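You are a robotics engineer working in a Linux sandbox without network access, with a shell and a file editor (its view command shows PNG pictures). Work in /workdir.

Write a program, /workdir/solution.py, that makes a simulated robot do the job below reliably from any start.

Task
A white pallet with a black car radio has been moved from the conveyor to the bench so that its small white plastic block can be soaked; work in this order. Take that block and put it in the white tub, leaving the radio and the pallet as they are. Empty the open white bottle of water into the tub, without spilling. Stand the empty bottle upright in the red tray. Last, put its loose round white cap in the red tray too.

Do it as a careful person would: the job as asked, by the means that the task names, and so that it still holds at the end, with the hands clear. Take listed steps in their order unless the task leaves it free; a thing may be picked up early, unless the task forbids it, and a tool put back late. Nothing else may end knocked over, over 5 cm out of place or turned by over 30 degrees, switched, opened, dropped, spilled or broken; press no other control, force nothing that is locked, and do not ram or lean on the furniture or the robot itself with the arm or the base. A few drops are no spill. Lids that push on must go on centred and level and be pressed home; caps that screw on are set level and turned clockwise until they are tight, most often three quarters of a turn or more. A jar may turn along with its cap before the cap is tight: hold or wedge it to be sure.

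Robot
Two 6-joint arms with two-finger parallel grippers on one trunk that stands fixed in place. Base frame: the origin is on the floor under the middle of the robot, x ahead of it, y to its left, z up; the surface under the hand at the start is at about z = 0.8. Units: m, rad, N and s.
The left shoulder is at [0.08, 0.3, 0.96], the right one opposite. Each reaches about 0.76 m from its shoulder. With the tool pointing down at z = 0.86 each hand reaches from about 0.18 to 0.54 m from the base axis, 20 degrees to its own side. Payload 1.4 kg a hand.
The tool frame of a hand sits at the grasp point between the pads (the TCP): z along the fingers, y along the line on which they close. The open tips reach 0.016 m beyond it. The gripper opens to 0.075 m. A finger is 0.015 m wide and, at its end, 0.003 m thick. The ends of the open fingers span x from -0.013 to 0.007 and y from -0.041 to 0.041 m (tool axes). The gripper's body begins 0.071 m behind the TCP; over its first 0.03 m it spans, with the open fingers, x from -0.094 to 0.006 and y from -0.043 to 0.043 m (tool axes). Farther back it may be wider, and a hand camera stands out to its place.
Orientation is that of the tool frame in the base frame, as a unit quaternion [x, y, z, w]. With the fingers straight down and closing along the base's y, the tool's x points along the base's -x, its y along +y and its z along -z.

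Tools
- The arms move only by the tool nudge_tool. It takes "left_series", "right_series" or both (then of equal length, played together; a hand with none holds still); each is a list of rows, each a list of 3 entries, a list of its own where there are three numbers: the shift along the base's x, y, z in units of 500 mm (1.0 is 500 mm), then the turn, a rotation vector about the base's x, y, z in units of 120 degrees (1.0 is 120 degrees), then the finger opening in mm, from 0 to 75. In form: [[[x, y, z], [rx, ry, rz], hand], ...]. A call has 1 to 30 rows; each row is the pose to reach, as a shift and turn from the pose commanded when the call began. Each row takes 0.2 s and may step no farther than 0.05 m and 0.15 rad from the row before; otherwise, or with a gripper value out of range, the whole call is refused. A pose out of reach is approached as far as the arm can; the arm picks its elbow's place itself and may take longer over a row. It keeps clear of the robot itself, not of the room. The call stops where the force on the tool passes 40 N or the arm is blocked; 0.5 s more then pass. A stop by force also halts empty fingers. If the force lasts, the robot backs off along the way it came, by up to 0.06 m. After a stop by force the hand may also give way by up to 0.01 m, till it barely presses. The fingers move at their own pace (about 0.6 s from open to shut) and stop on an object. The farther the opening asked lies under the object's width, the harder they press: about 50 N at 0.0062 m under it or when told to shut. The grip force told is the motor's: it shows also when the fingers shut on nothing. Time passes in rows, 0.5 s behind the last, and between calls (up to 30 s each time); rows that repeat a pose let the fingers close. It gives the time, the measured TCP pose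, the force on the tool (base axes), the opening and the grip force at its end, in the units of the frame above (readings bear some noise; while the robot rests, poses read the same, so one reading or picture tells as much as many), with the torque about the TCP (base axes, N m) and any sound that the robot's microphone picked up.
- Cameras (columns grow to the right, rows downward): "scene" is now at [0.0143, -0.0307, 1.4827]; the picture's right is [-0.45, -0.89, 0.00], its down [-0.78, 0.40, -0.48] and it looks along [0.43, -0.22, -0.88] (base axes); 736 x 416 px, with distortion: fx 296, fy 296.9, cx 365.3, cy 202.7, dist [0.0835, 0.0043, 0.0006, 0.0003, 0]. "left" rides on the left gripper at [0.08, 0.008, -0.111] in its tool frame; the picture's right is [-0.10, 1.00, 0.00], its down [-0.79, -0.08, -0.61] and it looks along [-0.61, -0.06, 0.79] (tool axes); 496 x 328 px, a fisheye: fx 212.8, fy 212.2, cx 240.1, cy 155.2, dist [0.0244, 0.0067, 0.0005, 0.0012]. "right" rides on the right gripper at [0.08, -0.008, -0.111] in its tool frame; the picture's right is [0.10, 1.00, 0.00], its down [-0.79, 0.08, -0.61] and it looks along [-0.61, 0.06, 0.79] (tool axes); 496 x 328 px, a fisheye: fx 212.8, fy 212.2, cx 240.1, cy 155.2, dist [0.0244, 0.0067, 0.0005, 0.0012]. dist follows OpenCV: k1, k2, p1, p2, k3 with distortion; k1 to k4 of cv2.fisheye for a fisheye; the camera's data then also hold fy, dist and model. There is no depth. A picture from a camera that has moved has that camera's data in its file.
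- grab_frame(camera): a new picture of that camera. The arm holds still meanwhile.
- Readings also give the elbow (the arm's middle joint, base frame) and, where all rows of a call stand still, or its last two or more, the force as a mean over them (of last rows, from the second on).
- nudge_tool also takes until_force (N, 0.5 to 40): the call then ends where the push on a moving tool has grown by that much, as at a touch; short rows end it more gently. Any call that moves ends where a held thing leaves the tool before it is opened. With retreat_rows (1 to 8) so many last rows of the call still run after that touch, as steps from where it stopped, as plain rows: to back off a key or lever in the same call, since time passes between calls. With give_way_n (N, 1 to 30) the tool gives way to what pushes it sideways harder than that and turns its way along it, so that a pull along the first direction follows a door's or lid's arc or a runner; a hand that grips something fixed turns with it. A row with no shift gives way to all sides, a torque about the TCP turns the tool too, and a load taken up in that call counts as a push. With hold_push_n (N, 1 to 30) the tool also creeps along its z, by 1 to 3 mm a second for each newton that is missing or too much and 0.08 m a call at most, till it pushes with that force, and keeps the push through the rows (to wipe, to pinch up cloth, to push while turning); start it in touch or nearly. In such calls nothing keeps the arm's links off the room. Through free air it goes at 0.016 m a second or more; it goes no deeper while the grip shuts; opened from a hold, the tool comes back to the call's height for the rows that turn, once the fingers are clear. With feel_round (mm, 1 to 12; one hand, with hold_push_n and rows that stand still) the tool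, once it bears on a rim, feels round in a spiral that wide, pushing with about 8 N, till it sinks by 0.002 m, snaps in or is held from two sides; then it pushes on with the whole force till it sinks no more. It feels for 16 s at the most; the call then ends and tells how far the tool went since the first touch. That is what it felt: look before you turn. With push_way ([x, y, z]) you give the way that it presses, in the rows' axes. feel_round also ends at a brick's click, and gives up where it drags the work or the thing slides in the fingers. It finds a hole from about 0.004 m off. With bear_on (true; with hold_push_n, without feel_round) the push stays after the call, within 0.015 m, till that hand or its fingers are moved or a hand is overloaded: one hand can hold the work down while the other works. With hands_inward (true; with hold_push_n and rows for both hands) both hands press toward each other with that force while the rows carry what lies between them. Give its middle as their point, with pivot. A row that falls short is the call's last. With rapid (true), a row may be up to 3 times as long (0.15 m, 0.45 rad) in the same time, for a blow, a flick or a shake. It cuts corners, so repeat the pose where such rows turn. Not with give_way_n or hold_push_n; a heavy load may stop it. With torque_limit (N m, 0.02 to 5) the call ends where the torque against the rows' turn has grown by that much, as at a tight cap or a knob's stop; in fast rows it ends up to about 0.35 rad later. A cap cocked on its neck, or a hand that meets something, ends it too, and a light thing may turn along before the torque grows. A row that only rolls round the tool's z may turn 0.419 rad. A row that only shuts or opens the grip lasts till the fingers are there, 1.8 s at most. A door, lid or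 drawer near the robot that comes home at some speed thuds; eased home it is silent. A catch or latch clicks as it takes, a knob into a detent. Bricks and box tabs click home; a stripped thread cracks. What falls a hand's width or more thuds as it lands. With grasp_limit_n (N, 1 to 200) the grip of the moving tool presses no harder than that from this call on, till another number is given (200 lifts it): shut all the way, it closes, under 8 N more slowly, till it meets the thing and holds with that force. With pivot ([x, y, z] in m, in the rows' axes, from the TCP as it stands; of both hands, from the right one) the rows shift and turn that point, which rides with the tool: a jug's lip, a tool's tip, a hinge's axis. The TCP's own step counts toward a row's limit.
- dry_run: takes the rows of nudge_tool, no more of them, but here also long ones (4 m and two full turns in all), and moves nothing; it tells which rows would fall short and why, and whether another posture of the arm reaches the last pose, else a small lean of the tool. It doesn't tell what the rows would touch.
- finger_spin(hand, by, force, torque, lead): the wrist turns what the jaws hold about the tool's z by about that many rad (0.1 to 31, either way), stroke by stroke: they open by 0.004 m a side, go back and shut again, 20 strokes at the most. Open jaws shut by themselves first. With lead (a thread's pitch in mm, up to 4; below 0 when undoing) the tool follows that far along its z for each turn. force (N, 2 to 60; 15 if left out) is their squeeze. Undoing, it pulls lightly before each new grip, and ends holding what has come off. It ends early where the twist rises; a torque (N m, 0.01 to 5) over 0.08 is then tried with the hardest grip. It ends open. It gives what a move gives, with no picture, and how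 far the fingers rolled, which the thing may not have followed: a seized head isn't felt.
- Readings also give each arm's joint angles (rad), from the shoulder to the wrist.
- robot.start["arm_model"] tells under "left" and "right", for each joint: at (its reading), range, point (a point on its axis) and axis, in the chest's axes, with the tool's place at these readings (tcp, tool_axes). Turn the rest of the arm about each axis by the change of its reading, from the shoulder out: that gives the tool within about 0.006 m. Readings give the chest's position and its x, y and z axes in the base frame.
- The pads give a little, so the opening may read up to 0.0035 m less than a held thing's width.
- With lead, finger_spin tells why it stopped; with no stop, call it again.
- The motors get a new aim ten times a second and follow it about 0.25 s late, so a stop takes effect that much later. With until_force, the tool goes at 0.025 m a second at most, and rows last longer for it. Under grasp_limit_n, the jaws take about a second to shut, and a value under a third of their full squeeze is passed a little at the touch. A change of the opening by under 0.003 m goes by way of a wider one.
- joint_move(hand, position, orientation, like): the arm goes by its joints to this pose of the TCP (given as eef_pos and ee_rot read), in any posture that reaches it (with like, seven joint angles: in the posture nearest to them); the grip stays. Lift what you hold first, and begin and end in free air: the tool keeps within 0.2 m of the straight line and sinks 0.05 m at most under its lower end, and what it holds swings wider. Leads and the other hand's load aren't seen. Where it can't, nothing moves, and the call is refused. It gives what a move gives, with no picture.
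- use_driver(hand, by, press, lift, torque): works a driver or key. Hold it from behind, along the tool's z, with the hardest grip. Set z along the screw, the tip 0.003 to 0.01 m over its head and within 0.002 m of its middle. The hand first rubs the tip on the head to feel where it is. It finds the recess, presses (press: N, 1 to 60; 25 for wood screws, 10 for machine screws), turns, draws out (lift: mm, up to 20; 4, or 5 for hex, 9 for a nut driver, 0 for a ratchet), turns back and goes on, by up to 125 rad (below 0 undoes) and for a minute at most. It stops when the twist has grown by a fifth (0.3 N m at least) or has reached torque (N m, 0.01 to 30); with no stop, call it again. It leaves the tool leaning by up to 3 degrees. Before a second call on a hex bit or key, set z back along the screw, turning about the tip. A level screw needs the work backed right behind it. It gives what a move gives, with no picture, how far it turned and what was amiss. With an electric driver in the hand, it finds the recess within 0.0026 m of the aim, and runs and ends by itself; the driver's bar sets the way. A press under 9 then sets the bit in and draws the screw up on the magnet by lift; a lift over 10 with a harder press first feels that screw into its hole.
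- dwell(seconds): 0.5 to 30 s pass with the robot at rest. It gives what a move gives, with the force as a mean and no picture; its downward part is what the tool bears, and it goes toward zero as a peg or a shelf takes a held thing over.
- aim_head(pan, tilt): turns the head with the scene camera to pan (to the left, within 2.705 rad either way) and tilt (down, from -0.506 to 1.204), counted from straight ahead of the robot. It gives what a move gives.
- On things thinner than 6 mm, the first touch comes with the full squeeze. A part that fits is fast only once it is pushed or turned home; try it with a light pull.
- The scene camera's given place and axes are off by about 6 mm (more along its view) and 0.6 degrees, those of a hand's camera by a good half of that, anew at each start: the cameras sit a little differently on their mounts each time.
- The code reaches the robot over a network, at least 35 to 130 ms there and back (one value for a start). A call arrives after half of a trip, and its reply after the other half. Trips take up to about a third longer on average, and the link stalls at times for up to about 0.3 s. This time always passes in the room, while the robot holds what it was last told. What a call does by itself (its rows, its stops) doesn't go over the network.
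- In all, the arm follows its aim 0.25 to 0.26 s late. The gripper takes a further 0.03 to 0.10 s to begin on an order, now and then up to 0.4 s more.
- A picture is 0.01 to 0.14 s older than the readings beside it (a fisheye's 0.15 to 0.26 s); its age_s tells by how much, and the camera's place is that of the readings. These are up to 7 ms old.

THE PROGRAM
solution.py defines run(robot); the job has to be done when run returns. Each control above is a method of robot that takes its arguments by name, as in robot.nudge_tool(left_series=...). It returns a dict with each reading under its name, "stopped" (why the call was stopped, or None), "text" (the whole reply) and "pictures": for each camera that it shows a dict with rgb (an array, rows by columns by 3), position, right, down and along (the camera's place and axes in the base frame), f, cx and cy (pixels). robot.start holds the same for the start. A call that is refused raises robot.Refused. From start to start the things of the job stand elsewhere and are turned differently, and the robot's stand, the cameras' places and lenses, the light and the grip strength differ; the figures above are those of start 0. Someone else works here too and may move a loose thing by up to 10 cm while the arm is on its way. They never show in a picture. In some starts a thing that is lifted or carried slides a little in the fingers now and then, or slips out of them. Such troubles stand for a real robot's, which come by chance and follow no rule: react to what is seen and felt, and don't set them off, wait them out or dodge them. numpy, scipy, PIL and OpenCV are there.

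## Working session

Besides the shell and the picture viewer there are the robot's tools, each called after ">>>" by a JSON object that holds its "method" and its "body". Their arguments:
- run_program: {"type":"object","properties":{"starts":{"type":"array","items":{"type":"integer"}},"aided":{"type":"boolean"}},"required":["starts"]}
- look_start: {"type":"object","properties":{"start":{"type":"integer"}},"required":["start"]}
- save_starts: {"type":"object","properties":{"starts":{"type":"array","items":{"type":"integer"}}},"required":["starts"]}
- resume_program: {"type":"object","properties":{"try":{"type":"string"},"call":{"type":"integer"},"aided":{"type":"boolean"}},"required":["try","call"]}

Start 0 reads:
clock: 0.0
left_eef_pos: [0.3985, 0.3005, 0.8866]
left_ee_rot: [0.004, 1.0, 0.004, 0.003]
left_contact_force: [-0.6, -0.6, 0.6]
left_torque: [0.02, 0.0, -0.02]
left_width: 0.0749
left_gripper_force: 0.1
left_joint angles: [0.002, 0.464, 0.0, 1.623, 1.047, 1.578, -0.005]
left_elbow: [0.1981, 0.3001, 1.196]
right_eef_pos: [0.3978, -0.2977, 0.8841]
right_ee_rot: [-0.004, 1.0, 0.002, 0.001]
right_contact_force: [-1.2, 0.8, 0.6]
right_torque: [-0.01, -0.02, -0.01]
right_width: 0.0749
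right_gripper_force: 0.0
right_joint angles: [0.005, 0.468, 0.0, 1.628, 1.044, 1.567, -0.003]
right_elbow: [0.1991, -0.299, 1.196]
chest position: [-0.0001, -0.0001, 0.9599]
chest axes: [[1.0, 0.0, 0.0], [0.0, 1.0, 0.0], [0.0, 0.0, 1.0]]
head pan, tilt: [-0.471, 1.073]
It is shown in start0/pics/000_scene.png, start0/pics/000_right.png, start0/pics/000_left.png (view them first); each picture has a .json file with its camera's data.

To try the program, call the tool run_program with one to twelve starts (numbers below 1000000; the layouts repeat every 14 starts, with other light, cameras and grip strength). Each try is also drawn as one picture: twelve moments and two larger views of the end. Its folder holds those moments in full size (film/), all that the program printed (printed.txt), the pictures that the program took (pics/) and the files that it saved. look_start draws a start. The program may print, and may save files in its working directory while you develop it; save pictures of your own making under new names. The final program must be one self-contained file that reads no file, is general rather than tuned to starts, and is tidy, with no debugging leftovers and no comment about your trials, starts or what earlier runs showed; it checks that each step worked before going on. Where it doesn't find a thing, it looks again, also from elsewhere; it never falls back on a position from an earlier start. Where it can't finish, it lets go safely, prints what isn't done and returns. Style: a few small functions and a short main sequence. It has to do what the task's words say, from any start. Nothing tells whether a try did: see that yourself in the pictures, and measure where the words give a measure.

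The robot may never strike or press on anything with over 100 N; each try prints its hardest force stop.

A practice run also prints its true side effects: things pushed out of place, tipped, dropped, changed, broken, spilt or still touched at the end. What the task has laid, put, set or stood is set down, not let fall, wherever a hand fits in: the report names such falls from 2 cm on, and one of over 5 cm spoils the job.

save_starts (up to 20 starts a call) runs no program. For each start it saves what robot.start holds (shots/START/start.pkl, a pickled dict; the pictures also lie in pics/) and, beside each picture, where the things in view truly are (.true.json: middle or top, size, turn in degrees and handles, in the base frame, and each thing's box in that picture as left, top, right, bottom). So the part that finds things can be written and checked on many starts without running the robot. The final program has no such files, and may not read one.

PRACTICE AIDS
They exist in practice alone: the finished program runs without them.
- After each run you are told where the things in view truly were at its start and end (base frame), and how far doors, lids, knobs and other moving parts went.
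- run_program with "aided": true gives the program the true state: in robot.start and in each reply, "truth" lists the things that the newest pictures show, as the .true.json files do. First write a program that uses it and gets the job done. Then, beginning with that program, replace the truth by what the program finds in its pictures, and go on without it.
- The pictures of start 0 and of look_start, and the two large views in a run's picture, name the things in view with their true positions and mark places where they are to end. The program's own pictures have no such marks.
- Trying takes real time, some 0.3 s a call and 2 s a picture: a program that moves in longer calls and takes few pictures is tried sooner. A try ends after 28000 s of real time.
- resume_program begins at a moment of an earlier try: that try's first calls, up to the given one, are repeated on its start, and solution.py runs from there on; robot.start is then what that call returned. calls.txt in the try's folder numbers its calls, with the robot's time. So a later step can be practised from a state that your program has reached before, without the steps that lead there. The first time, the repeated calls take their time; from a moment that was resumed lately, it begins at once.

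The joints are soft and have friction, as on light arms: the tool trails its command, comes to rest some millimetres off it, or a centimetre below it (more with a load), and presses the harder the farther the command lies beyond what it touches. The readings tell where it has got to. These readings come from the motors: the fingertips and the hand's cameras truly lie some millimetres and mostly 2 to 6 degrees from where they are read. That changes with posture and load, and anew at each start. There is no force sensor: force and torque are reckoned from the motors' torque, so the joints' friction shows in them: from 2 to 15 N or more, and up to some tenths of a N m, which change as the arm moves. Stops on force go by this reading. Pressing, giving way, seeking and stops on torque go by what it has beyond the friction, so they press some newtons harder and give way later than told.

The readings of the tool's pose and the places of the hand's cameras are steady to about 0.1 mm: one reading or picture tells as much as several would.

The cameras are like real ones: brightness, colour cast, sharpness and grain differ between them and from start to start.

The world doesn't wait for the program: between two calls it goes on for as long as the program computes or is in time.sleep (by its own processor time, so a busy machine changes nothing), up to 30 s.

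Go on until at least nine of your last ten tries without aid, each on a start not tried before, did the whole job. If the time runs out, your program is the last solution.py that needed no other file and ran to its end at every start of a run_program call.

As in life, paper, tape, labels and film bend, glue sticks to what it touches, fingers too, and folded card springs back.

```bash
cd /workdir; ls -laR . | head -50; cat start0/pics/*.json; nproc; python3 -c "import cv2, scipy, numpy; print(cv2.__version__, scipy.__version__, numpy.__version__)"; pip list 2>/dev/null
```

```text
.:
total 16
drwxr-xr-x  4 agent agent 4096 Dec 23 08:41 .
drwxr-xr-x 22 root  root  4096 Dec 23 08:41 ..
drwxr-xr-x  2 agent agent 4096 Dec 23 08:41 pics
drwxr-xr-x  3 agent agent 4096 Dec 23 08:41 start0

./pics:
total 8
drwxr-xr-x 2 agent agent 4096 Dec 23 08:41 .
drwxr-xr-x 4 agent agent 4096 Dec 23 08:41 ..

./start0:
total 12
drwxr-xr-x 3 agent agent 4096 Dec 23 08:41 .
drwxr-xr-x 4 agent agent 4096 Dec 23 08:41 ..
drwxr-xr-x 2 agent agent 4096 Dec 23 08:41 pics

./start0/pics:
total 916
drwxr-xr-x 2 agent agent   4096 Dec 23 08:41 .
drwxr-xr-x 3 agent agent   4096 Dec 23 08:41 ..
-rw-r--r-- 1 agent agent    273 Jan  1  1970 000_left.json
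-rw-r--r-- 1 agent agent 256757 Jan  1  1970 000_left.png
-rw-r--r-- 1 agent agent    271 Jan  1  1970 000_right.json
-rw-r--r-- 1 agent agent 214071 Jan  1  1970 000_right.png
-rw-r--r-- 1 agent agent    276 Jan  1  1970 000_scene.json
-rw-r--r-- 1 agent agent 441137 Jan  1  1970 000_scene.png
{"position": [0.318, 0.3092, 0.9977], "right": [0.1051, 0.9944, 0.0084], "down": [0.7827, -0.0879, 0.6163], "along": [0.6135, -0.0583, -0.7876], "f": 212.8, "cx": 240.1, "cy": 155.2, "fy": 212.2, "dist": [0.0244, 0.0067, 0.0005, 0.0012], "model": "fisheye", "age_s": 0.183}{"position": [0.316, -0.3069, 0.9948], "right": [-0.1068, 0.9943, 0.0055], "down": [0.7847, 0.0809, 0.6145], "along": [0.6106, 0.07, -0.7888], "f": 212.8, "cx": 240.1, "cy": 155.2, "fy": 212.2, "dist": [0.0244, 0.0067, 0.0005, 0.0012], "model": "fisheye", "age_s": 0.215}{"position": [0.0143, -0.0307, 1.4827], "right": [-0.4541, -0.8909, 0.0], "down": [-0.7829, 0.399, -0.4774], "along": [0.4253, -0.2168, -0.8787], "f": 296.0, "cx": 365.3, "cy": 202.7, "fy": 296.9, "dist": [0.0835, 0.0043, 0.0006, 0.0003, 0], "model": "radial", "age_s": 0.032}2
4.12.0 1.16.1 2.3.5
```

View /workdir/start0/pics/000_scene.png

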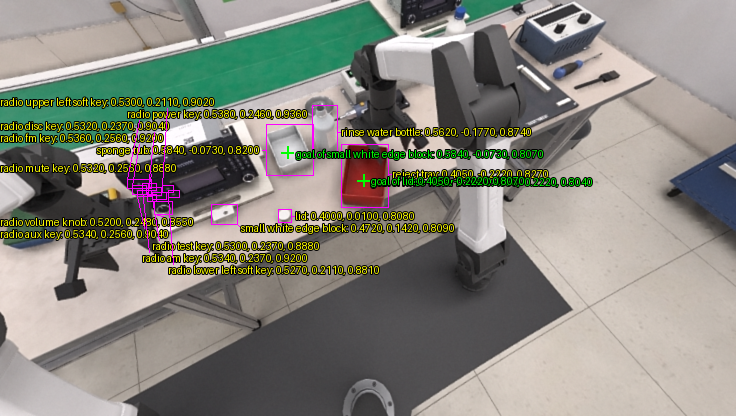

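View /workdir/start0/pics/000_right.png

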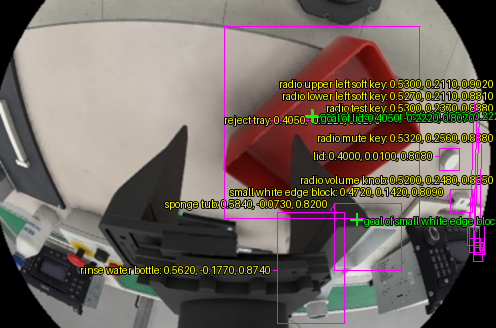

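View /workdir/start0/pics/000_left.png

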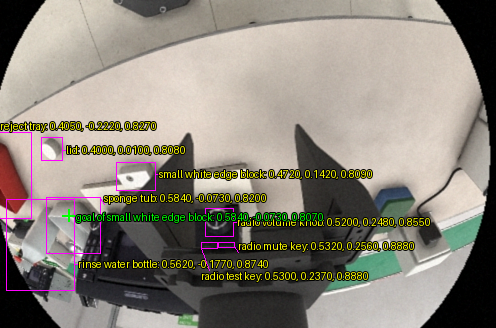

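>>> {"method": "save_starts", "body": {"starts": [0,1,2,3,4,5,6,7,8,9,10,11,12,13,14,15,16,17,18,19]}}

```text
shots/0: start.pkl, pics/000_scene.true.json, pics/000_right.true.json, pics/000_left.true.json
shots/1: start.pkl, pics/000_scene.true.json, pics/000_right.true.json, pics/000_left.true.json
shots/2: start.pkl, pics/000_scene.true.json, pics/000_right.true.json, pics/000_left.true.json
shots/3: start.pkl, pics/000_scene.true.json, pics/000_right.true.json, pics/000_left.true.json
shots/4: start.pkl, pics/000_scene.true.json, pics/000_right.true.json, pics/000_left.true.json
shots/5: start.pkl, pics/000_scene.true.json, pics/000_right.true.json, pics/000_left.true.json
shots/6: start.pkl, pics/000_scene.true.json, pics/000_right.true.json, pics/000_left.true.json
shots/7: start.pkl, pics/000_scene.true.json, pics/000_right.true.json, pics/000_left.true.json
shots/8: start.pkl, pics/000_scene.true.json, pics/000_right.true.json, pics/000_left.true.json
shots/9: start.pkl, pics/000_scene.true.json, pics/000_right.true.json, pics/000_left.true.json
shots/10: start.pkl, pics/000_scene.true.json, pics/000_right.true.json, pics/000_left.true.json
shots/11: start.pkl, pics/000_scene.true.json, pics/000_right.true.json, pics/000_left.true.json
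shots/12: start.pkl, pics/000_scene.true.json, pics/000_right.true.json, pics/000_left.true.json
shots/13: start.pkl, pics/000_scene.true.json, pics/000_right.true.json, pics/000_left.true.json
shots/14: start.pkl, pics/000_scene.true.json, pics/000_right.true.json, pics/000_left.true.json
shots/15: start.pkl, pics/000_scene.true.json, pics/000_right.true.json, pics/000_left.true.json
shots/16: start.pkl, pics/000_scene.true.json, pics/000_right.true.json, pics/000_left.true.json
shots/17: start.pkl, pics/000_scene.true.json, pics/000_right.true.json, pics/000_left.true.json
shots/18: start.pkl, pics/000_scene.true.json, pics/000_right.true.json, pics/000_left.true.json
shots/19: start.pkl, pics/000_scene.true.json, pics/000_right.true.json, pics/000_left.true.json
```

```bash
cd /workdir; ls shots/0 shots/0/pics; cat shots/0/pics/000_scene.true.json; echo; python3 -c "
import pickle
d=pickle.load(open('shots/0/start.pkl','rb'))
for k,v in d.items():
    if k=='pictures':
        for c,p in v.items(): print(c,{a:(b if a!='rgb' else b.shape) for a,b in p.items()})
    else: print(k,repr(v))
"
```

```text
shots/0:
pics
start.pkl

shots/0/pics:
000_left.json
000_left.png
000_left.true.json
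000_right.json
000_right.png
000_right.true.json
000_scene.json
000_scene.png
000_scene.true.json
{"time_s": 0.0, "things": [{"name": "small white edge block", "centre": [0.472, 0.142, 0.809], "size": [0.05, 0.026, 0.018], "yaw": -90.0, "tilt": 0, "foot_top_z": [0.8, 0.818], "box": [211, 204, 237, 224]}, {"name": "sponge tub", "centre": [0.584, -0.073, 0.82], "size": [0.13, 0.09, 0.04], "yaw": 178.0, "tilt": 0, "foot_top_z": [0.8, 0.84], "box": [266, 124, 313, 175]}, {"name": "rinse water bottle", "centre": [0.562, -0.177, 0.874], "size": [0.06, 0.06, 0.148], "yaw": 12.0, "tilt": 0, "foot_top_z": [0.8, 0.948], "box": [312, 105, 337, 154]}, {"name": "reject tray", "top": [0.405, -0.222, 0.804], "size": [0.104, 0.154], "yaw": 58.0}, {"name": "lid", "centre": [0.4, 0.01, 0.808], "size": [0.03, 0.03, 0.016], "yaw": -90.0, "tilt": 0, "foot_top_z": [0.8, 0.816], "box": [278, 209, 291, 222]}, {"name": "reject tray", "centre": [0.405, -0.222, 0.827], "size": [0.11, 0.16, 0.055], "yaw": 58.0, "tilt": 0, "foot_top_z": [0.8, 0.855], "box": [341, 144, 388, 207]}, {"name": "radio volume knob", "centre": [0.52, 0.248, 0.855], "handles": [[0.519, 0.248, 0.855]], "moves": "turns", "axis": [0.99, 0.0, -0.14], "pivot": [0.526, 0.248, 0.854], "now": 0.0, "shut_open": [0.0, 270.0], "box": [154, 201, 172, 214]}, {"name": "radio mute key", "centre": [0.532, 0.256, 0.888], "handles": [[0.529, 0.256, 0.888]], "moves": "slides", "axis": [0.98, -0.11, -0.14], "now": -0.0, "shut_open": [0.0, 0.001], "box": [147, 194, 156, 201]}, {"name": "radio aux key", "centre": [0.534, 0.256, 0.904], "handles": [[0.532, 0.256, 0.904]], "moves": "slides", "axis": [0.98, -0.11, -0.14], "now": -0.0, "shut_open": [0.0, 0.001], "box": [137, 190, 151, 196]}, {"name": "radio test key", "centre": [0.53, 0.237, 0.888],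 "handles": [[0.528, 0.237, 0.888]], "moves": "slides", "axis": [0.99, -0.09, -0.14], "now": -0.0, "shut_open": [0.0, 0.001], "box": [152, 192, 166, 199]}, {"name": "radio fm key", "centre": [0.536, 0.256, 0.92], "handles": [[0.534, 0.256, 0.92]], "moves": "slides", "axis": [0.98, -0.11, -0.14], "now": -0.0, "shut_open": [0.0, 0.001], "box": [132, 185, 146, 194]}, {"name": "radio disc key", "centre": [0.532, 0.237, 0.904], "handles": [[0.53, 0.237, 0.904]], "moves": "slides", "axis": [0.99, -0.09, -0.14], "now": -0.0, "shut_open": [0.0, 0.001], "box": [148, 187, 161, 195]}, {"name": "radio am key", "centre": [0.534, 0.237, 0.92], "handles": [[0.532, 0.237, 0.92]], "moves": "slides", "axis": [0.99, -0.09, -0.14], "now": -0.0, "shut_open": [0.0, 0.001], "box": [142, 183, 156, 190]}, {"name": "radio lower left soft key", "centre": [0.527, 0.211, 0.881], "handles": [[0.525, 0.211, 0.881]], "moves": "slides", "axis": [0.99, -0.06, -0.14], "now": -0.0, "shut_open": [0.0, 0.001], "box": [168, 190, 179, 197]}, {"name": "radio power key", "centre": [0.538, 0.246, 0.936], "handles": [[0.535, 0.246, 0.936]], "moves": "slides", "axis": [0.99, -0.1, -0.14], "now": -0.0, "shut_open": [0.0, 0.001], "box": [127, 179, 151, 188]}, {"name": "radio upper left soft key", "centre": [0.53, 0.211, 0.902], "handles": [[0.528, 0.211, 0.902]], "moves": "slides", "axis": [0.99, -0.06, -0.14], "now": -0.0, "shut_open": [0.0, 0.001], "box": [162, 185, 173, 192]}]}
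stopped None
text 'clock: 0.0\nleft_eef_pos: [0.3985, 0.3005, 0.8866]\nleft_ee_rot: [0.004, 1.0, 0.004, 0.003]\nleft_contact_force: [-0.6, -0.6, 0.6]\nleft_torque: [0.02, 0.0, -0.02]\nleft_width: 0.0749\nleft_gripper_force: 0.1\nleft_joint angles: [0.002, 0.464, 0.0, 1.623, 1.047, 1.578, -0.005]\nleft_elbow: [0.1981, 0.3001, 1.196]\nright_eef_pos: [0.3978, -0.2977, 0.8841]\nright_ee_rot: [-0.004, 1.0, 0.002, 0.001]\nright_contact_force: [-1.2, 0.8, 0.6]\nright_torque: [-0.01, -0.02, -0.01]\nright_width: 0.0749\nright_gripper_force: 0.0\nright_joint angles: [0.005, 0.468, 0.0, 1.628, 1.044, 1.567, -0.003]\nright_elbow: [0.1991, -0.299, 1.196]\nchest position: [-0.0001, -0.0001, 0.9599]\nchest axes: [[1.0, 0.0, 0.0], [0.0, 1.0, 0.0], [0.0, 0.0, 1.0]]\nhead pan, tilt: [-0.471, 1.073]'
clock 0.0
left_eef_pos [0.3985, 0.3005, 0.8866]
left_ee_rot [0.004, 1.0, 0.004, 0.003]
left_contact_force [-0.6, -0.6, 0.6]
left_torque [0.02, 0.0, -0.02]
left_width 0.0749
left_gripper_force 0.1
left_joint angles [0.002, 0.464, 0.0, 1.623, 1.047, 1.578, -0.005]
left_elbow [0.1981, 0.3001, 1.196]
right_eef_pos [0.3978, -0.2977, 0.8841]
right_ee_rot [-0.004, 1.0, 0.002, 0.001]
right_contact_force [-1.2, 0.8, 0.6]
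right_torque [-0.01, -0.02, -0.01]
right_width 0.0749
right_gripper_force 0.0
right_joint angles [0.005, 0.468, 0.0, 1.628, 1.044, 1.567, -0.003]
right_elbow [0.1991, -0.299, 1.196]
chest position [-0.0001, -0.0001, 0.9599]
chest axes [[1.0, 0.0, 0.0], [0.0, 1.0, 0.0], [0.0, 0.0, 1.0]]
head pan, tilt [-0.471, 1.073]
scene {'position': array([ 0.0143, -0.0307,  1.4827]), 'right': array([-0.4541, -0.8909,  0.    ]), 'down': array([-0.7829,  0.399 , -0.4774]), 'along': array([ 0.4253, -0.2168, -0.8787]), 'f': 296.0, 'cx': 365.3, 'cy': 202.7, 'fy': 296.9, 'dist': array([0.0835, 0.0043, 0.0006, 0.0003, 0.    ]), 'model': 'radial', 'age_s': 0.032, 'rgb': (416, 736, 3)}
right {'position': array([ 0.316 , -0.3069,  0.9948]), 'right': array([-0.1068,  0.9943,  0.0055]), 'down': array([0.7847, 0.0809, 0.6145]), 'along': array([ 0.6106,  0.07  , -0.7888]), 'f': 212.8, 'cx': 240.1, 'cy': 155.2, 'fy': 212.2, 'dist': array([0.0244, 0.0067, 0.0005, 0.0012]), 'model': 'fisheye', 'age_s': 0.215, 'rgb': (328, 496, 3)}
left {'position': array([0.318 , 0.3092, 0.9977]), 'right': array([0.1051, 0.9944, 0.0084]), 'down': array([ 0.7827, -0.0879,  0.6163]), 'along': array([ 0.6135, -0.0583, -0.7876]), 'f': 212.8, 'cx': 240.1, 'cy': 155.2, 'fy': 212.2, 'dist': array([0.0244, 0.0067, 0.0005, 0.0012]), 'model': 'fisheye', 'age_s': 0.183, 'rgb': (328, 496, 3)}
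arm_model {'left': {'at': [0.00209, 0.46426, 0.0, 1.62368, 1.0479, 1.5769, -0.00576], 'range': [[-2.58309, 3.01942], [-1.53589, 2.05949], [0.0, 0.0], [0.03491, 3.05433], [-1.53589, 1.53589], [0.03491, 3.10669], [-2.05949, 2.05949]], 'point': [[0.06, 0.3, -0.0409], [0.08, 0.2999, 0.0], [0.08, 0.2999, 0.0], [0.1982, 0.2997, 0.236], [0.4408, 0.2992, 0.167], [0.4808, 0.2991, 0.0933], [0.4415, 0.2994, 0.0577]], 'axis': [[0.0, 0.0, -1.0], [0.0021, 1.0, 0.0], [0.0, 0.0, 0.0], [0.0021, 1.0, 0.0], [0.0021, 1.0, 0.0], [1.0, -0.0021, 0.0057], [-0.0057, -0.0061, 1.0]], 'slides': [False, False, False, False, False, False, False], 'tcp': [0.3982, 0.3006, -0.0735], 'tool_axes': [[-1.0, 0.0078, -0.0056], [0.0077, 1.0, 0.0062], [0.0057, 0.0061, -1.0]]}, 'right': {'at': [0.00524, 0.4681, 0.0, 1.62787, 1.04353, 1.56661, -0.00436], 'range': [[-2.58309, 3.01942], [-1.53589, 2.05949], [0.0, 0.0], [0.03491, 3.05433], [-1.53589, 1.53589], [0.03491, 3.10669], [-2.05949, 2.05949]], 'point': [[0.06, -0.3, -0.0409], [0.08, -0.2999, 0.0], [0.08, -0.2999, 0.0], [0.1991, -0.2993, 0.2356], [0.4412, -0.298, 0.1647], [0.4808, -0.2978, 0.0908], [0.4414, -0.2979, 0.0554]], 'axis': [[0.0, 0.0, 1.0], [-0.0052, 1.0, 0.0], [0.0, 0.0, 0.0], [-0.0052, 1.0, 0.0], [-0.0052, 1.0, 0.0], [-1.0, -0.0052, -0.0021], [0.0021, 0.0043, -1.0]], 'slides': [False, False, False, False, False, False, False], 'tcp': [0.3977, -0.2977, -0.0757], 'tool_axes': [[-1.0, -0.0095, -0.0022], [-0.0095, 0.9999, 0.0042], [0.0021, 0.0043, -1.0]]}}
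```

```bash
cd /workdir; python3 -c "
import pickle,json,cv2,numpy as np
ims=[]
for s in range(20):
    d=pickle.load(open(f'shots/{s}/start.pkl','rb'))
    seen={}
    for c in ['scene','left','right']:
        for t in json.load(open(f'shots/{s}/pics/000_{c}.true.json'))['things']:
            if 'centre' in t: seen.setdefault(t['name'],t)
    print(s,d['head pan, tilt'],d['left_eef_pos'],d['right_eef_pos'],d['chest position'],d['pictures']['scene']['position'],d['pictures']['scene']['f'])
    for n,t in seen.items():
        if 'key' in n: continue
        print('    ',n,t['centre'],t.get('size'),t.get('yaw'),t.get('foot_top_z'))
    im=d['pictures']['scene']['rgb'][:,:,::-1].copy()
    cv2.putText(im,str(s),(5,25),0,1,(0,0,255),2)
    ims.append(im)
import os
os.makedirs('v',exist_ok=True)
for k in range(0,18,6):
    cv2.imwrite(f'v/m{k}.png',np.vstack([np.hstack(ims[k+2*i:k+2*i+2]) for i in range(3)]))
"
```

```text
0 [-0.471, 1.073] [0.3985, 0.3005, 0.8866] [0.3978, -0.2977, 0.8841] [-0.0001, -0.0001, 0.9599] [ 0.0143 -0.0307  1.4827] 296.0
     small white edge block [0.472, 0.142, 0.809] [0.05, 0.026, 0.018] -90.0 [0.8, 0.818]
     sponge tub [0.584, -0.073, 0.82] [0.13, 0.09, 0.04] 178.0 [0.8, 0.84]
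     rinse water bottle [0.562, -0.177, 0.874] [0.06, 0.06, 0.148] 12.0 [0.8, 0.948]
     lid [0.4, 0.01, 0.808] [0.03, 0.03, 0.016] -90.0 [0.8, 0.816]
     reject tray [0.405, -0.222, 0.827] [0.11, 0.16, 0.055] 58.0 [0.8, 0.855]
     radio volume knob [0.52, 0.248, 0.855] None None None
1 [-0.15, 1.089] [0.3068, 0.2998, 0.8847] [0.3973, -0.2977, 0.8844] [0.0001, 0.0, 0.9599] [ 0.0199 -0.01    1.4817] 294.2
     small white edge block [0.422, 0.192, 0.809] [0.05, 0.026, 0.018] -90.0 [0.8, 0.818]
     sponge tub [0.522, -0.037, 0.82] [0.13, 0.09, 0.04] -18.0 [0.8, 0.84]
     rinse water bottle [0.509, -0.167, 0.874] [0.06, 0.06, 0.148] -178.0 [0.8, 0.948]
     lid [0.35, 0.06, 0.808] [0.03, 0.03, 0.016] -90.0 [0.8, 0.816]
     reject tray [0.368, -0.231, 0.827] [0.11, 0.16, 0.055] -93.0 [0.8, 0.855]
     radio volume knob [0.47, 0.298, 0.855] None None None
     screwdriver direction slider [0.567, -0.27, 0.853] None None None
     electric screwdriver [0.567, -0.307, 0.831] [0.184, 0.038, 0.038] -90.0 [0.811, 0.851]
2 [0.138, 0.81] [0.3971, 0.3039, 0.8854] [0.399, -0.2998, 0.8847] [-0.0, 0.0, 0.9601] [0.0374 0.0115 1.5029] 245.6
     small white edge block [0.522, 0.242, 0.809] [0.05, 0.026, 0.018] -90.0 [0.8, 0.818]
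     sponge tub [0.459, 0.011, 0.82] [0.13, 0.09, 0.04] -163.0 [0.8, 0.84]
     rinse water bottle [0.627, -0.091, 0.874] [0.06, 0.06, 0.148] 90.0 [0.8, 0.948]
     lid [0.45, 0.11, 0.808] [0.03, 0.03, 0.016] -90.0 [0.8, 0.816]
     reject tray [0.434, -0.194, 0.827] [0.11, 0.16, 0.055] 171.0 [0.8, 0.855]
3 [-0.356, 0.799] [0.3974, 0.2995, 0.8851] [0.3936, -0.3006, 0.8845] [0.0001, 0.0, 0.9599] [ 0.0335 -0.0296  1.5038] 299.5
     small white edge block [0.504, 0.151, 0.809] [0.05, 0.026, 0.018] 93.0 [0.8, 0.818]
     sponge tub [0.585, -0.072, 0.82] [0.13, 0.09, 0.04] -172.0 [0.8, 0.84]
     rinse water bottle [0.622, -0.205, 0.874] [0.06, 0.06, 0.148] -9.0 [0.8, 0.948]
     lid [0.45, 0.01, 0.808] [0.03, 0.03, 0.016] -90.0 [0.8, 0.816]
     reject tray [0.507, -0.288, 0.827] [0.11, 0.16, 0.055] 180.0 [0.8, 0.855]
     radio volume knob [0.57, 0.248, 0.855] None None None
4 [0.199, 0.918] [0.3975, 0.2977, 0.8859] [0.3979, -0.3004, 0.8845] [-0.0001, -0.0, 0.9599] [0.0305 0.0154 1.494 ] 272.5
     small white edge block [0.472, 0.142, 0.809] [0.05, 0.026, 0.018] -90.0 [0.8, 0.818]
     sponge tub [0.463, -0.096, 0.82] [0.13, 0.09, 0.04] -94.0 [0.8, 0.84]
     rinse water bottle [0.631, -0.109, 0.874] [0.06, 0.06, 0.148] -95.0 [0.8, 0.948]
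     lid [0.4, 0.01, 0.808] [0.03, 0.03, 0.016] -90.0 [0.8, 0.816]
     reject tray [0.443, -0.259, 0.827] [0.11, 0.16, 0.055] 99.0 [0.8, 0.855]
     radio volume knob [0.52, 0.248, 0.855] None None None
5 [-0.272, 1.016] [0.3974, 0.3008, 0.885] [0.3981, -0.3005, 0.8847] [-0.0001, -0.0001, 0.9601] [ 0.0231 -0.0193  1.4867] 281.4
     small white edge block [0.522, 0.142, 0.809] [0.05, 0.026, 0.018] -90.0 [0.8, 0.818]
     sponge tub [0.47, -0.089, 0.82] [0.13, 0.09, 0.04] -164.0 [0.8, 0.84]
     rinse water bottle [0.627, -0.146, 0.874] [0.06, 0.06, 0.148] -34.0 [0.8, 0.948]
     lid [0.45, 0.01, 0.808] [0.03, 0.03, 0.016] -90.0 [0.8, 0.816]
     reject tray [0.512, -0.321, 0.827] [0.11, 0.16, 0.055] 45.0 [0.8, 0.855]
     radio volume knob [0.57, 0.248, 0.855] None None None
6 [0.258, 1.052] [0.3968, 0.3029, 0.8857] [0.3984, -0.3013, 0.8845] [-0.0, -0.0002, 0.96] [0.0209 0.0177 1.4842] 243.3
     small white edge block [0.472, 0.242, 0.809] [0.05, 0.026, 0.018] -90.0 [0.8, 0.818]
     sponge tub [0.451, 0.009, 0.82] [0.13, 0.09, 0.04] 163.0 [0.8, 0.84]
     rinse water bottle [0.652, 0.042, 0.874] [0.06, 0.06, 0.148] 24.0 [0.8, 0.948]
     lid [0.4, 0.11, 0.808] [0.03, 0.03, 0.016] -90.0 [0.8, 0.816]
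     reject tray [0.412, -0.176, 0.827] [0.11, 0.16, 0.055] 121.0 [0.8, 0.855]
     radio volume knob [0.52, 0.348, 0.855] None None None
7 [-0.358, 0.927] [0.3967, 0.2987, 0.8845] [0.397, -0.2995, 0.8846] [0.0002, -0.0, 0.9598] [ 0.0267 -0.0272  1.4934] 281.7
     small white edge block [0.472, 0.142, 0.809] [0.05, 0.026, 0.018] -90.0 [0.8, 0.818]
     sponge tub [0.515, -0.066, 0.82] [0.13, 0.09, 0.04] -177.0 [0.8, 0.84]
     rinse water bottle [0.558, -0.188, 0.874] [0.06, 0.06, 0.148] -48.0 [0.8, 0.948]
     lid [0.4, 0.01, 0.808] [0.03, 0.03, 0.016] -90.0 [0.8, 0.816]
     reject tray [0.475, -0.348, 0.827] [0.11, 0.16, 0.055] -155.0 [0.8, 0.855]
     radio volume knob [0.52, 0.248, 0.855] None None None
8 [-0.246, 0.969] [0.3982, 0.3027, 0.8852] [0.3966, -0.2996, 0.8842] [-0.0, 0.0, 0.9599] [ 0.0266 -0.0183  1.4902] 330.4
     small white edge block [0.522, 0.242, 0.809] [0.05, 0.026, 0.018] -90.0 [0.8, 0.818]
     sponge tub [0.57, 0.02, 0.82] [0.13, 0.09, 0.04] 0.0 [0.8, 0.84]
     rinse water bottle [0.621, -0.072, 0.874] [0.06, 0.06, 0.148] 172.0 [0.8, 0.948]
     lid [0.45, 0.11, 0.808] [0.03, 0.03, 0.016] -90.0 [0.8, 0.816]
     reject tray [0.509, -0.214, 0.827] [0.11, 0.16, 0.055] 105.0 [0.8, 0.855]
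     radio volume knob [0.57, 0.348, 0.855] None None None
9 [-0.195, 1.044] [0.3972, 0.3019, 0.8852] [0.397, -0.3022, 0.8842] [0.0, 0.0, 0.9601] [ 0.0226 -0.0137  1.4848] 247.7
     small white edge block [0.522, 0.142, 0.809] [0.05, 0.026, 0.018] -90.0 [0.8, 0.818]
     sponge tub [0.525, -0.126, 0.82] [0.13, 0.09, 0.04] -106.0 [0.8, 0.84]
     rinse water bottle [0.718, -0.09, 0.874] [0.06, 0.06, 0.148] -176.0 [0.8, 0.948]
     lid [0.45, 0.01, 0.808] [0.03, 0.03, 0.016] -90.0 [0.8, 0.816]
     reject tray [0.459, -0.317, 0.827] [0.11, 0.16, 0.055] 143.0 [0.8, 0.855]
     radio volume knob [0.57, 0.248, 0.855] None None None
10 [0.368, 0.831] [0.31, 0.5537, 0.8869] [0.3972, -0.2969, 0.8758] [0.0, 0.0001, 0.9599] [0.0315 0.0299 1.501 ] 251.7
     small white edge block [0.472, 0.292, 0.809] [0.05, 0.026, 0.018] -90.0 [0.8, 0.818]
     sponge tub [0.427, 0.07, 0.82] [0.13, 0.09, 0.04] 4.0 [0.8, 0.84]
     rinse water bottle [0.678, 0.04, 0.874] [0.06, 0.06, 0.148] 1.0 [0.8, 0.948]
     lid [0.4, 0.16, 0.808] [0.03, 0.03, 0.016] -90.0 [0.8, 0.816]
     reject tray [0.456, -0.181, 0.827] [0.11, 0.16, 0.055] 105.0 [0.8, 0.855]
     electric screwdriver [0.617, -0.207, 0.831] [0.184, 0.038, 0.038] -90.0 [0.811, 0.851]
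     screwdriver direction slider [0.617, -0.17, 0.853] None None None
     radio volume knob [0.52, 0.398, 0.855] None None None
11 [-0.347, 0.817] [0.3991, 0.2995, 0.8844] [0.3953, -0.3004, 0.8842] [-0.0, -0.0, 0.96] [ 0.0342 -0.029   1.5006] 333.7
     small white edge block [0.522, 0.192, 0.809] [0.05, 0.026, 0.018] -90.0 [0.8, 0.818]
     sponge tub [0.57, -0.03, 0.82] [0.13, 0.09, 0.04] 0.0 [0.8, 0.84]
     rinse water bottle [0.696, -0.045, 0.874] [0.06, 0.06, 0.148] 45.0 [0.8, 0.948]
     lid [0.45, 0.06, 0.808] [0.03, 0.03, 0.016] -90.0 [0.8, 0.816]
     reject tray [0.489, -0.266, 0.827] [0.11, 0.16, 0.055] 17.0 [0.8, 0.855]
     radio volume knob [0.57, 0.298, 0.855] None None None
12 [-0.044, 0.955] [0.3979, 0.2974, 0.8851] [0.3965, -0.2992, 0.8843] [-0.0, 0.0001, 0.9599] [ 0.0298 -0.0033  1.4913] 301.7
     small white edge block [0.472, 0.192, 0.809] [0.05, 0.026, 0.018] -90.0 [0.8, 0.818]
     sponge tub [0.494, -0.045, 0.82] [0.13, 0.09, 0.04] 178.0 [0.8, 0.84]
     rinse water bottle [0.68, -0.056, 0.874] [0.06, 0.06, 0.148] 162.0 [0.8, 0.948]
     lid [0.4, 0.06, 0.808] [0.03, 0.03, 0.016] -90.0 [0.8, 0.816]
     reject tray [0.413, -0.249, 0.827] [0.11, 0.16, 0.055] -14.0 [0.8, 0.855]
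     radio volume knob [0.52, 0.298, 0.855] None None None
13 [-0.04, 1.028] [0.3976, 0.3008, 0.8855] [0.3977, -0.3024, 0.8845] [-0.0001, -0.0001, 0.9601] [ 0.0248 -0.0028  1.4858] 342.4
     small white edge block [0.522, 0.242, 0.809] [0.05, 0.026, 0.018] -90.0 [0.8, 0.818]
     sponge tub [0.559, 0.018, 0.82] [0.13, 0.09, 0.04] 7.0 [0.8, 0.84]
     rinse water bottle [0.62, -0.095, 0.874] [0.06, 0.06, 0.148] 170.0 [0.8, 0.948]
     lid [0.45, 0.11, 0.808] [0.03, 0.03, 0.016] -90.0 [0.8, 0.816]
     reject tray [0.456, -0.195, 0.827] [0.11, 0.16, 0.055] -43.0 [0.8, 0.855]
     radio volume knob [0.57, 0.348, 0.855] None None None
14 [-0.447, 1.068] [0.3974, 0.2973, 0.8864] [0.3977, -0.3007, 0.8843] [0.0001, 0.0001, 0.96] [ 0.0154 -0.0295  1.483 ] 304.6
     small white edge block [0.472, 0.142, 0.809] [0.05, 0.026, 0.018] -90.0 [0.8, 0.818]
     sponge tub [0.584, -0.073, 0.82] [0.13, 0.09, 0.04] 178.0 [0.8, 0.84]
     rinse water bottle [0.562, -0.177, 0.874] [0.06, 0.06, 0.148] 12.0 [0.8, 0.948]
     lid [0.4, 0.01, 0.808] [0.03, 0.03, 0.016] -90.0 [0.8, 0.816]
     reject tray [0.405, -0.222, 0.827] [0.11, 0.16, 0.055] 58.0 [0.8, 0.855]
     radio volume knob [0.52, 0.248, 0.855] None None None
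15 [0.086, 1.126] [0.3065, 0.3001, 0.8847] [0.3971, -0.2996, 0.8843] [-0.0001, 0.0001, 0.9601] [0.0177 0.0055 1.4791] 306.2
     small white edge block [0.422, 0.192, 0.809] [0.05, 0.026, 0.018] -90.0 [0.8, 0.818]
     sponge tub [0.522, -0.037, 0.82] [0.13, 0.09, 0.04] -18.0 [0.8, 0.84]
     rinse water bottle [0.509, -0.167, 0.874] [0.06, 0.06, 0.148] -178.0 [0.8, 0.948]
     lid [0.35, 0.06, 0.808] [0.03, 0.03, 0.016] -90.0 [0.8, 0.816]
     reject tray [0.368, -0.231, 0.827] [0.11, 0.16, 0.055] -93.0 [0.8, 0.855]
     radio volume knob [0.47, 0.298, 0.855] None None None
     electric screwdriver [0.567, -0.307, 0.831] [0.184, 0.038, 0.038] -90.0 [0.811, 0.851]
16 [-0.356, 0.864] [0.397, 0.3029, 0.8864] [0.3987, -0.3024, 0.885] [-0.0003, 0.0001, 0.96] [ 0.0301 -0.0283  1.4983] 244.3
     small white edge block [0.522, 0.242, 0.809] [0.05, 0.026, 0.018] -90.0 [0.8, 0.818]
     sponge tub [0.459, 0.011, 0.82] [0.13, 0.09, 0.04] -163.0 [0.8, 0.84]
     rinse water bottle [0.627, -0.091, 0.874] [0.06, 0.06, 0.148] 90.0 [0.8, 0.948]
     lid [0.45, 0.11, 0.808] [0.03, 0.03, 0.016] -90.0 [0.8, 0.816]
     reject tray [0.434, -0.194, 0.827] [0.11, 0.16, 0.055] 171.0 [0.8, 0.855]
17 [-0.449, 1.028] [0.3975, 0.2994, 0.8841] [0.3935, -0.2998, 0.8842] [-0.0001, 0.0002, 0.96] [ 0.0178 -0.0308  1.4858] 247.8
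     small white edge block [0.504, 0.151, 0.809] [0.05, 0.026, 0.018] 93.0 [0.8, 0.818]
     sponge tub [0.585, -0.072, 0.82] [0.13, 0.09, 0.04] -172.0 [0.8, 0.84]
     rinse water bottle [0.622, -0.205, 0.874] [0.06, 0.06, 0.148] -9.0 [0.8, 0.948]
     lid [0.45, 0.01, 0.808] [0.03, 0.03, 0.016] -90.0 [0.8, 0.816]
     reject tray [0.507, -0.288, 0.827] [0.11, 0.16, 0.055] 180.0 [0.8, 0.855]
     radio volume knob [0.57, 0.248, 0.855] None None None
18 [0.091, 0.841] [0.398, 0.2998, 0.886] [0.3979, -0.3, 0.8846] [0.0001, 0.0, 0.96] [0.0362 0.0075 1.5001] 321.9
     small white edge block [0.472, 0.142, 0.809] [0.05, 0.026, 0.018] -90.0 [0.8, 0.818]
     sponge tub [0.463, -0.096, 0.82] [0.13, 0.09, 0.04] -94.0 [0.8, 0.84]
     rinse water bottle [0.631, -0.109, 0.874] [0.06, 0.06, 0.148] -95.0 [0.8, 0.948]
     lid [0.4, 0.01, 0.808] [0.03, 0.03, 0.016] -90.0 [0.8, 0.816]
     reject tray [0.443, -0.259, 0.827] [0.11, 0.16, 0.055] 99.0 [0.8, 0.855]
     radio volume knob [0.52, 0.248, 0.855] None None None
19 [0.045, 0.834] [0.3968, 0.3017, 0.8849] [0.3983, -0.2999, 0.8844] [0.0003, 0.0002, 0.96] [0.0368 0.0037 1.5007] 311.3
     small white edge block [0.522, 0.142, 0.809] [0.05, 0.026, 0.018] -90.0 [0.8, 0.818]
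     sponge tub [0.47, -0.089, 0.82] [0.13, 0.09, 0.04] -164.0 [0.8, 0.84]
     rinse water bottle [0.627, -0.146, 0.874] [0.06, 0.06, 0.148] -34.0 [0.8, 0.948]
     lid [0.45, 0.01, 0.808] [0.03, 0.03, 0.016] -90.0 [0.8, 0.816]
     reject tray [0.512, -0.321, 0.827] [0.11, 0.16, 0.055] 45.0 [0.8, 0.855]
     radio volume knob [0.57, 0.248, 0.855] None None None
```

View /workdir/v/m0.png

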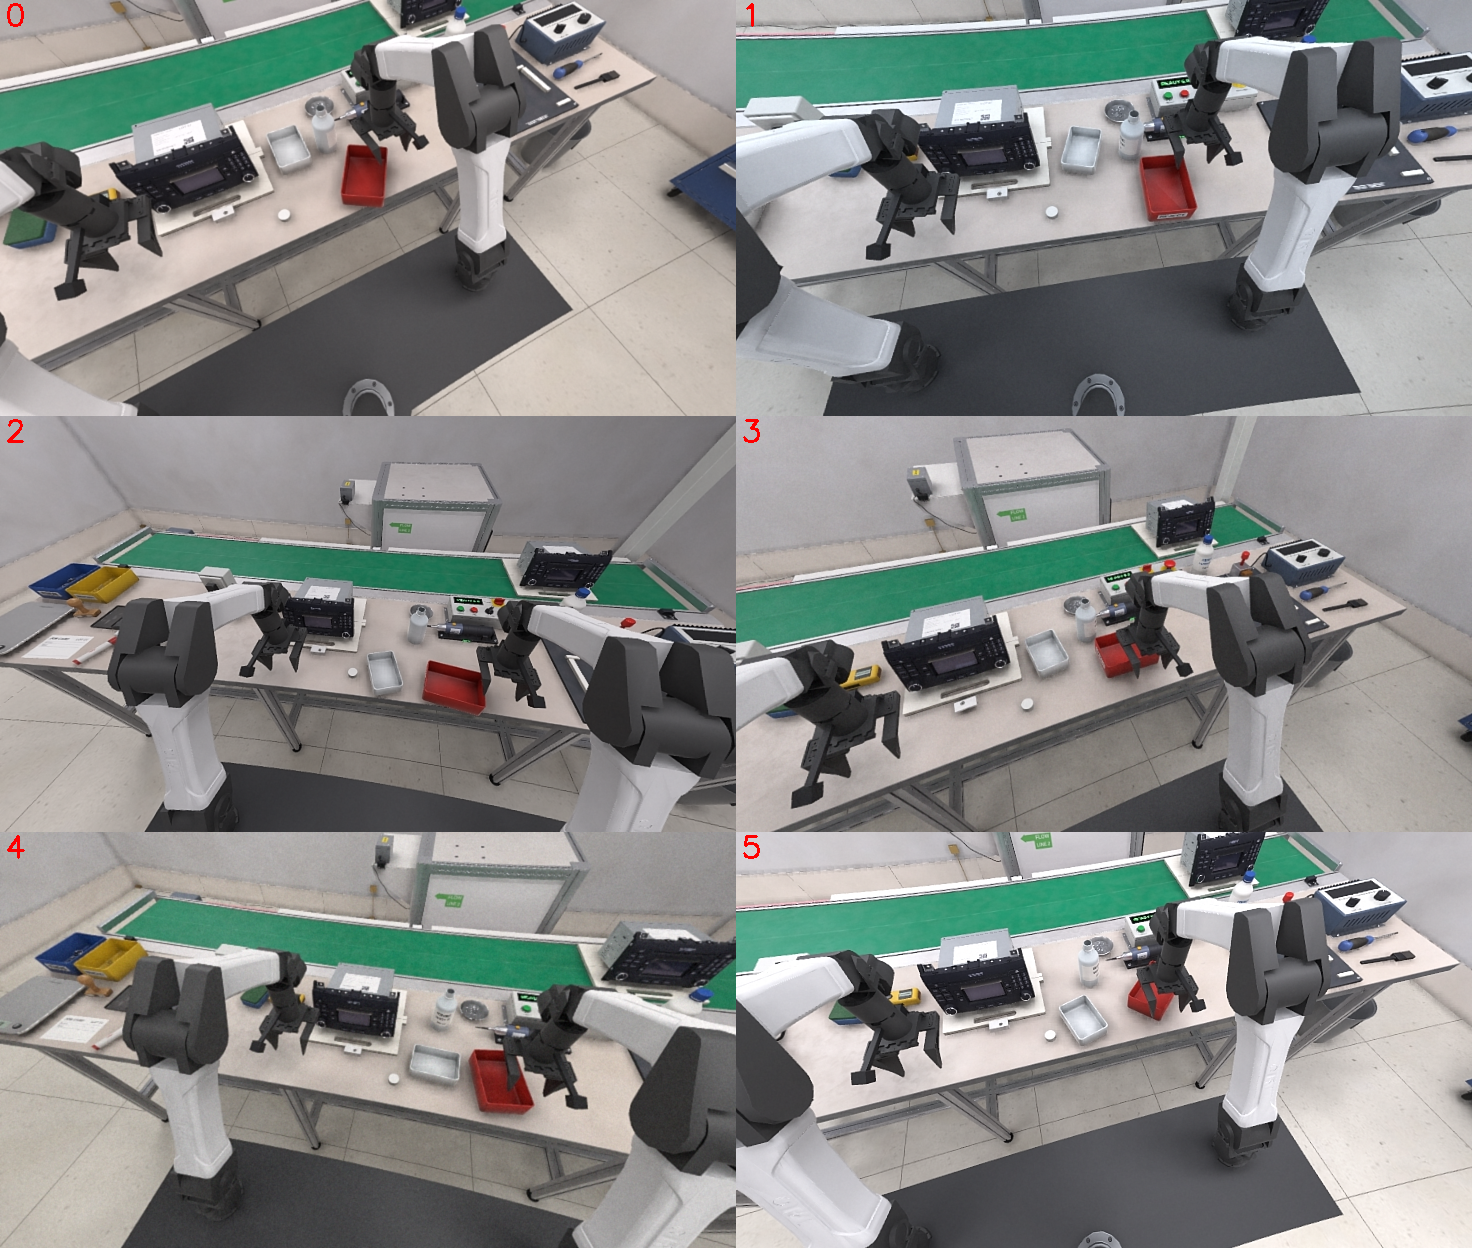

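View /workdir/v/m6.png

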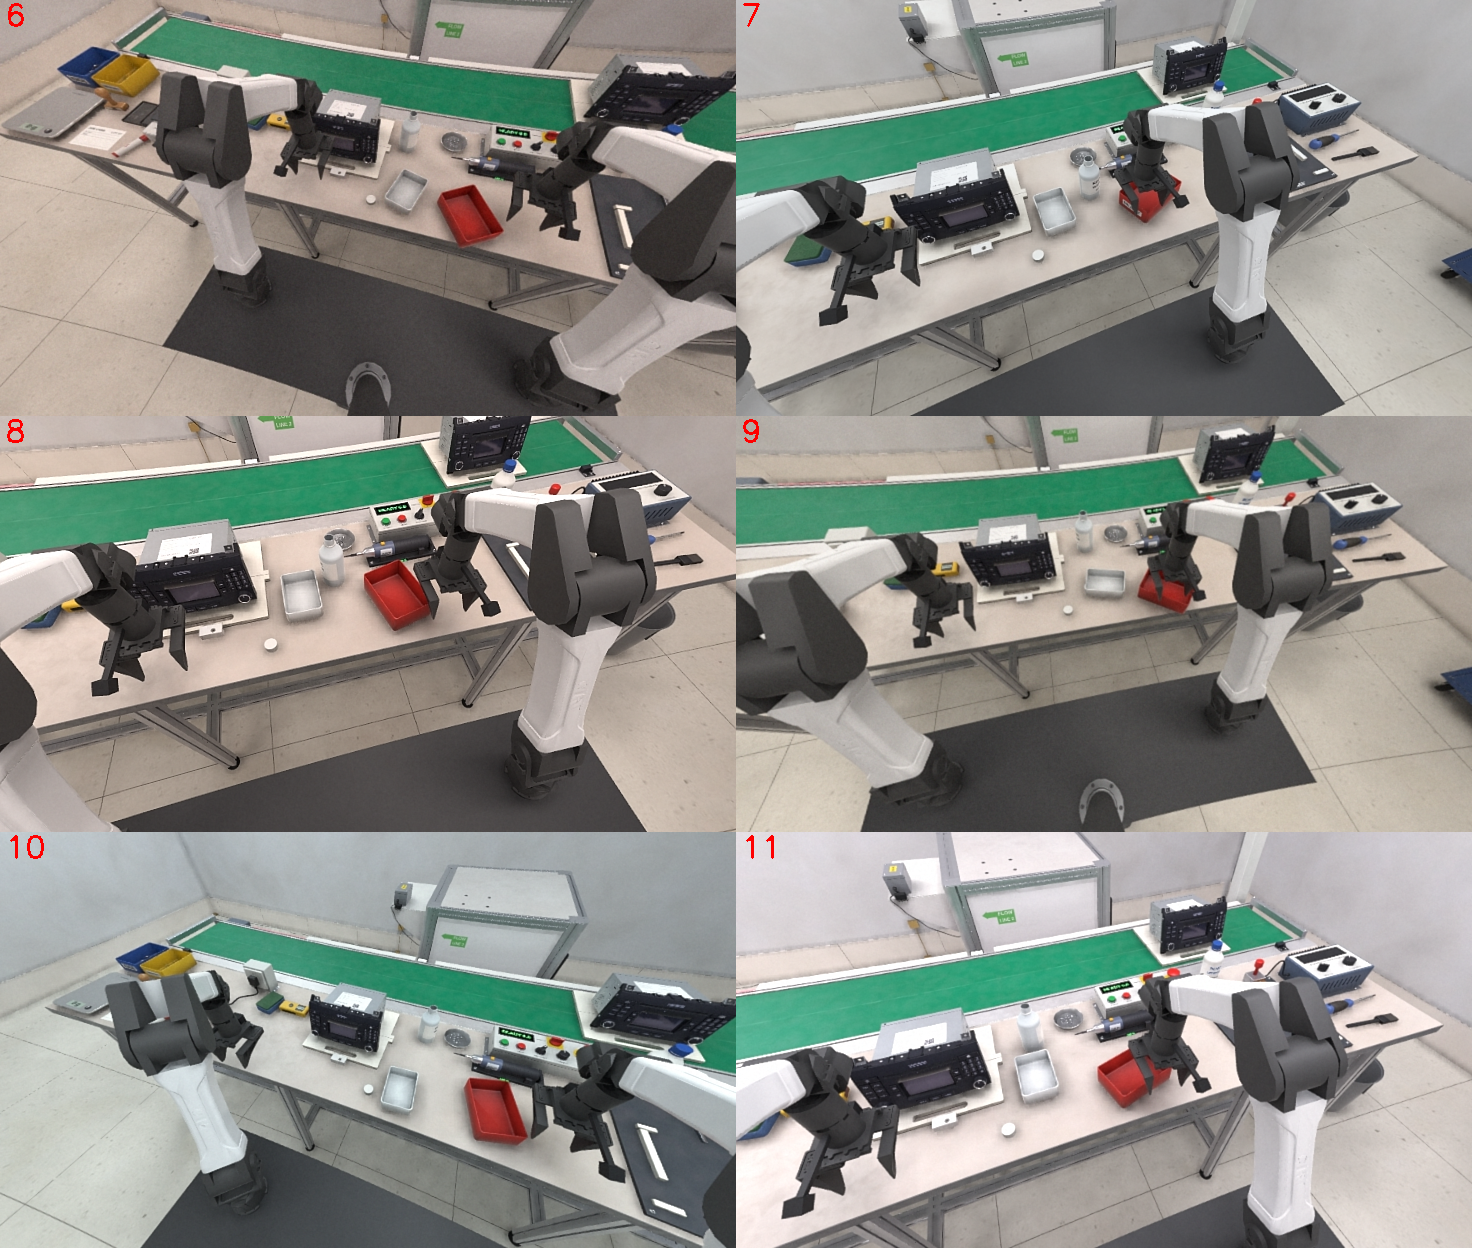

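```bash
cd /workdir; cat > util.py <<'E'
import pickle,json,cv2,numpy as np
def start(s): return pickle.load(open(f'/workdir/shots/{s}/start.pkl','rb'))
def truth(s):
    seen={}
    for c in ['scene','left','right']:
        for t in json.load(open(f'/workdir/shots/{s}/pics/000_{c}.true.json'))['things']:
            if 'centre' in t: seen.setdefault(t['name'],t)
    return seen
def loadpic(path):
    c=json.load(open(path.replace('.png','.json')))
    c={k:(np.array(v) if isinstance(v,list) else v) for k,v in c.items()}
    c['rgb']=cv2.imread(path)[:,:,::-1].copy()
    return c
def project(cam,P):
    P=np.asarray(P,float); d=P-cam['position']
    x,y,z=d@cam['right'],d@cam['down'],d@cam['along']
    k=cam['dist']
    if cam['model']=='fisheye':
        r=np.hypot(x,y)+1e-12; t=np.arctan2(r,z)
        td=t*(1+k[0]*t**2+k[1]*t**4+k[2]*t**6+k[3]*t**8)
        u,v=x/r*td,y/r*td
    else:
        a,b=x/z,y/z; r2=a*a+b*b; g=1+k[0]*r2+k[1]*r2**2+k[4]*r2**3
        u=a*g+2*k[2]*a*b+k[3]*(r2+2*a*a); v=b*g+k[2]*(r2+2*b*b)+2*k[3]*a*b
    return np.stack([cam['f']*u+cam['cx'],cam['fy']*v+cam['cy']],-1)
def ortho(cam,z=0.8,x=(0.25,0.85),y=(-0.5,0.45),res=0.001):
    X,Y=np.meshgrid(np.arange(x[1],x[0],-res),np.arange(y[1],y[0],-res),indexing='ij')
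    uv=project(cam,np.stack([X,Y,np.full_like(X,z)],-1)).astype(np.float32)
    return cv2.remap(cam['rgb'],uv[...,0],uv[...,1],cv2.INTER_CUBIC)
E
python3 -c "
from util import *
a=[ortho(start(s)['pictures']['scene'],res=0.0012)[:,:,::-1] for s in (0,8,11,13)]
cv2.imwrite('v/o.png',np.vstack([np.hstack(a[:2]),np.hstack(a[2:])]))
a=[cv2.resize(start(s)['pictures']['left']['rgb'][:,:,::-1],None,fx=1.5,fy=1.5,interpolation=cv2.INTER_CUBIC) for s in (0,2,6,8)]
cv2.imwrite('v/l.png',np.vstack([np.hstack(a[:2]),np.hstack(a[2:])]))
"
```

```text
(no output)
```

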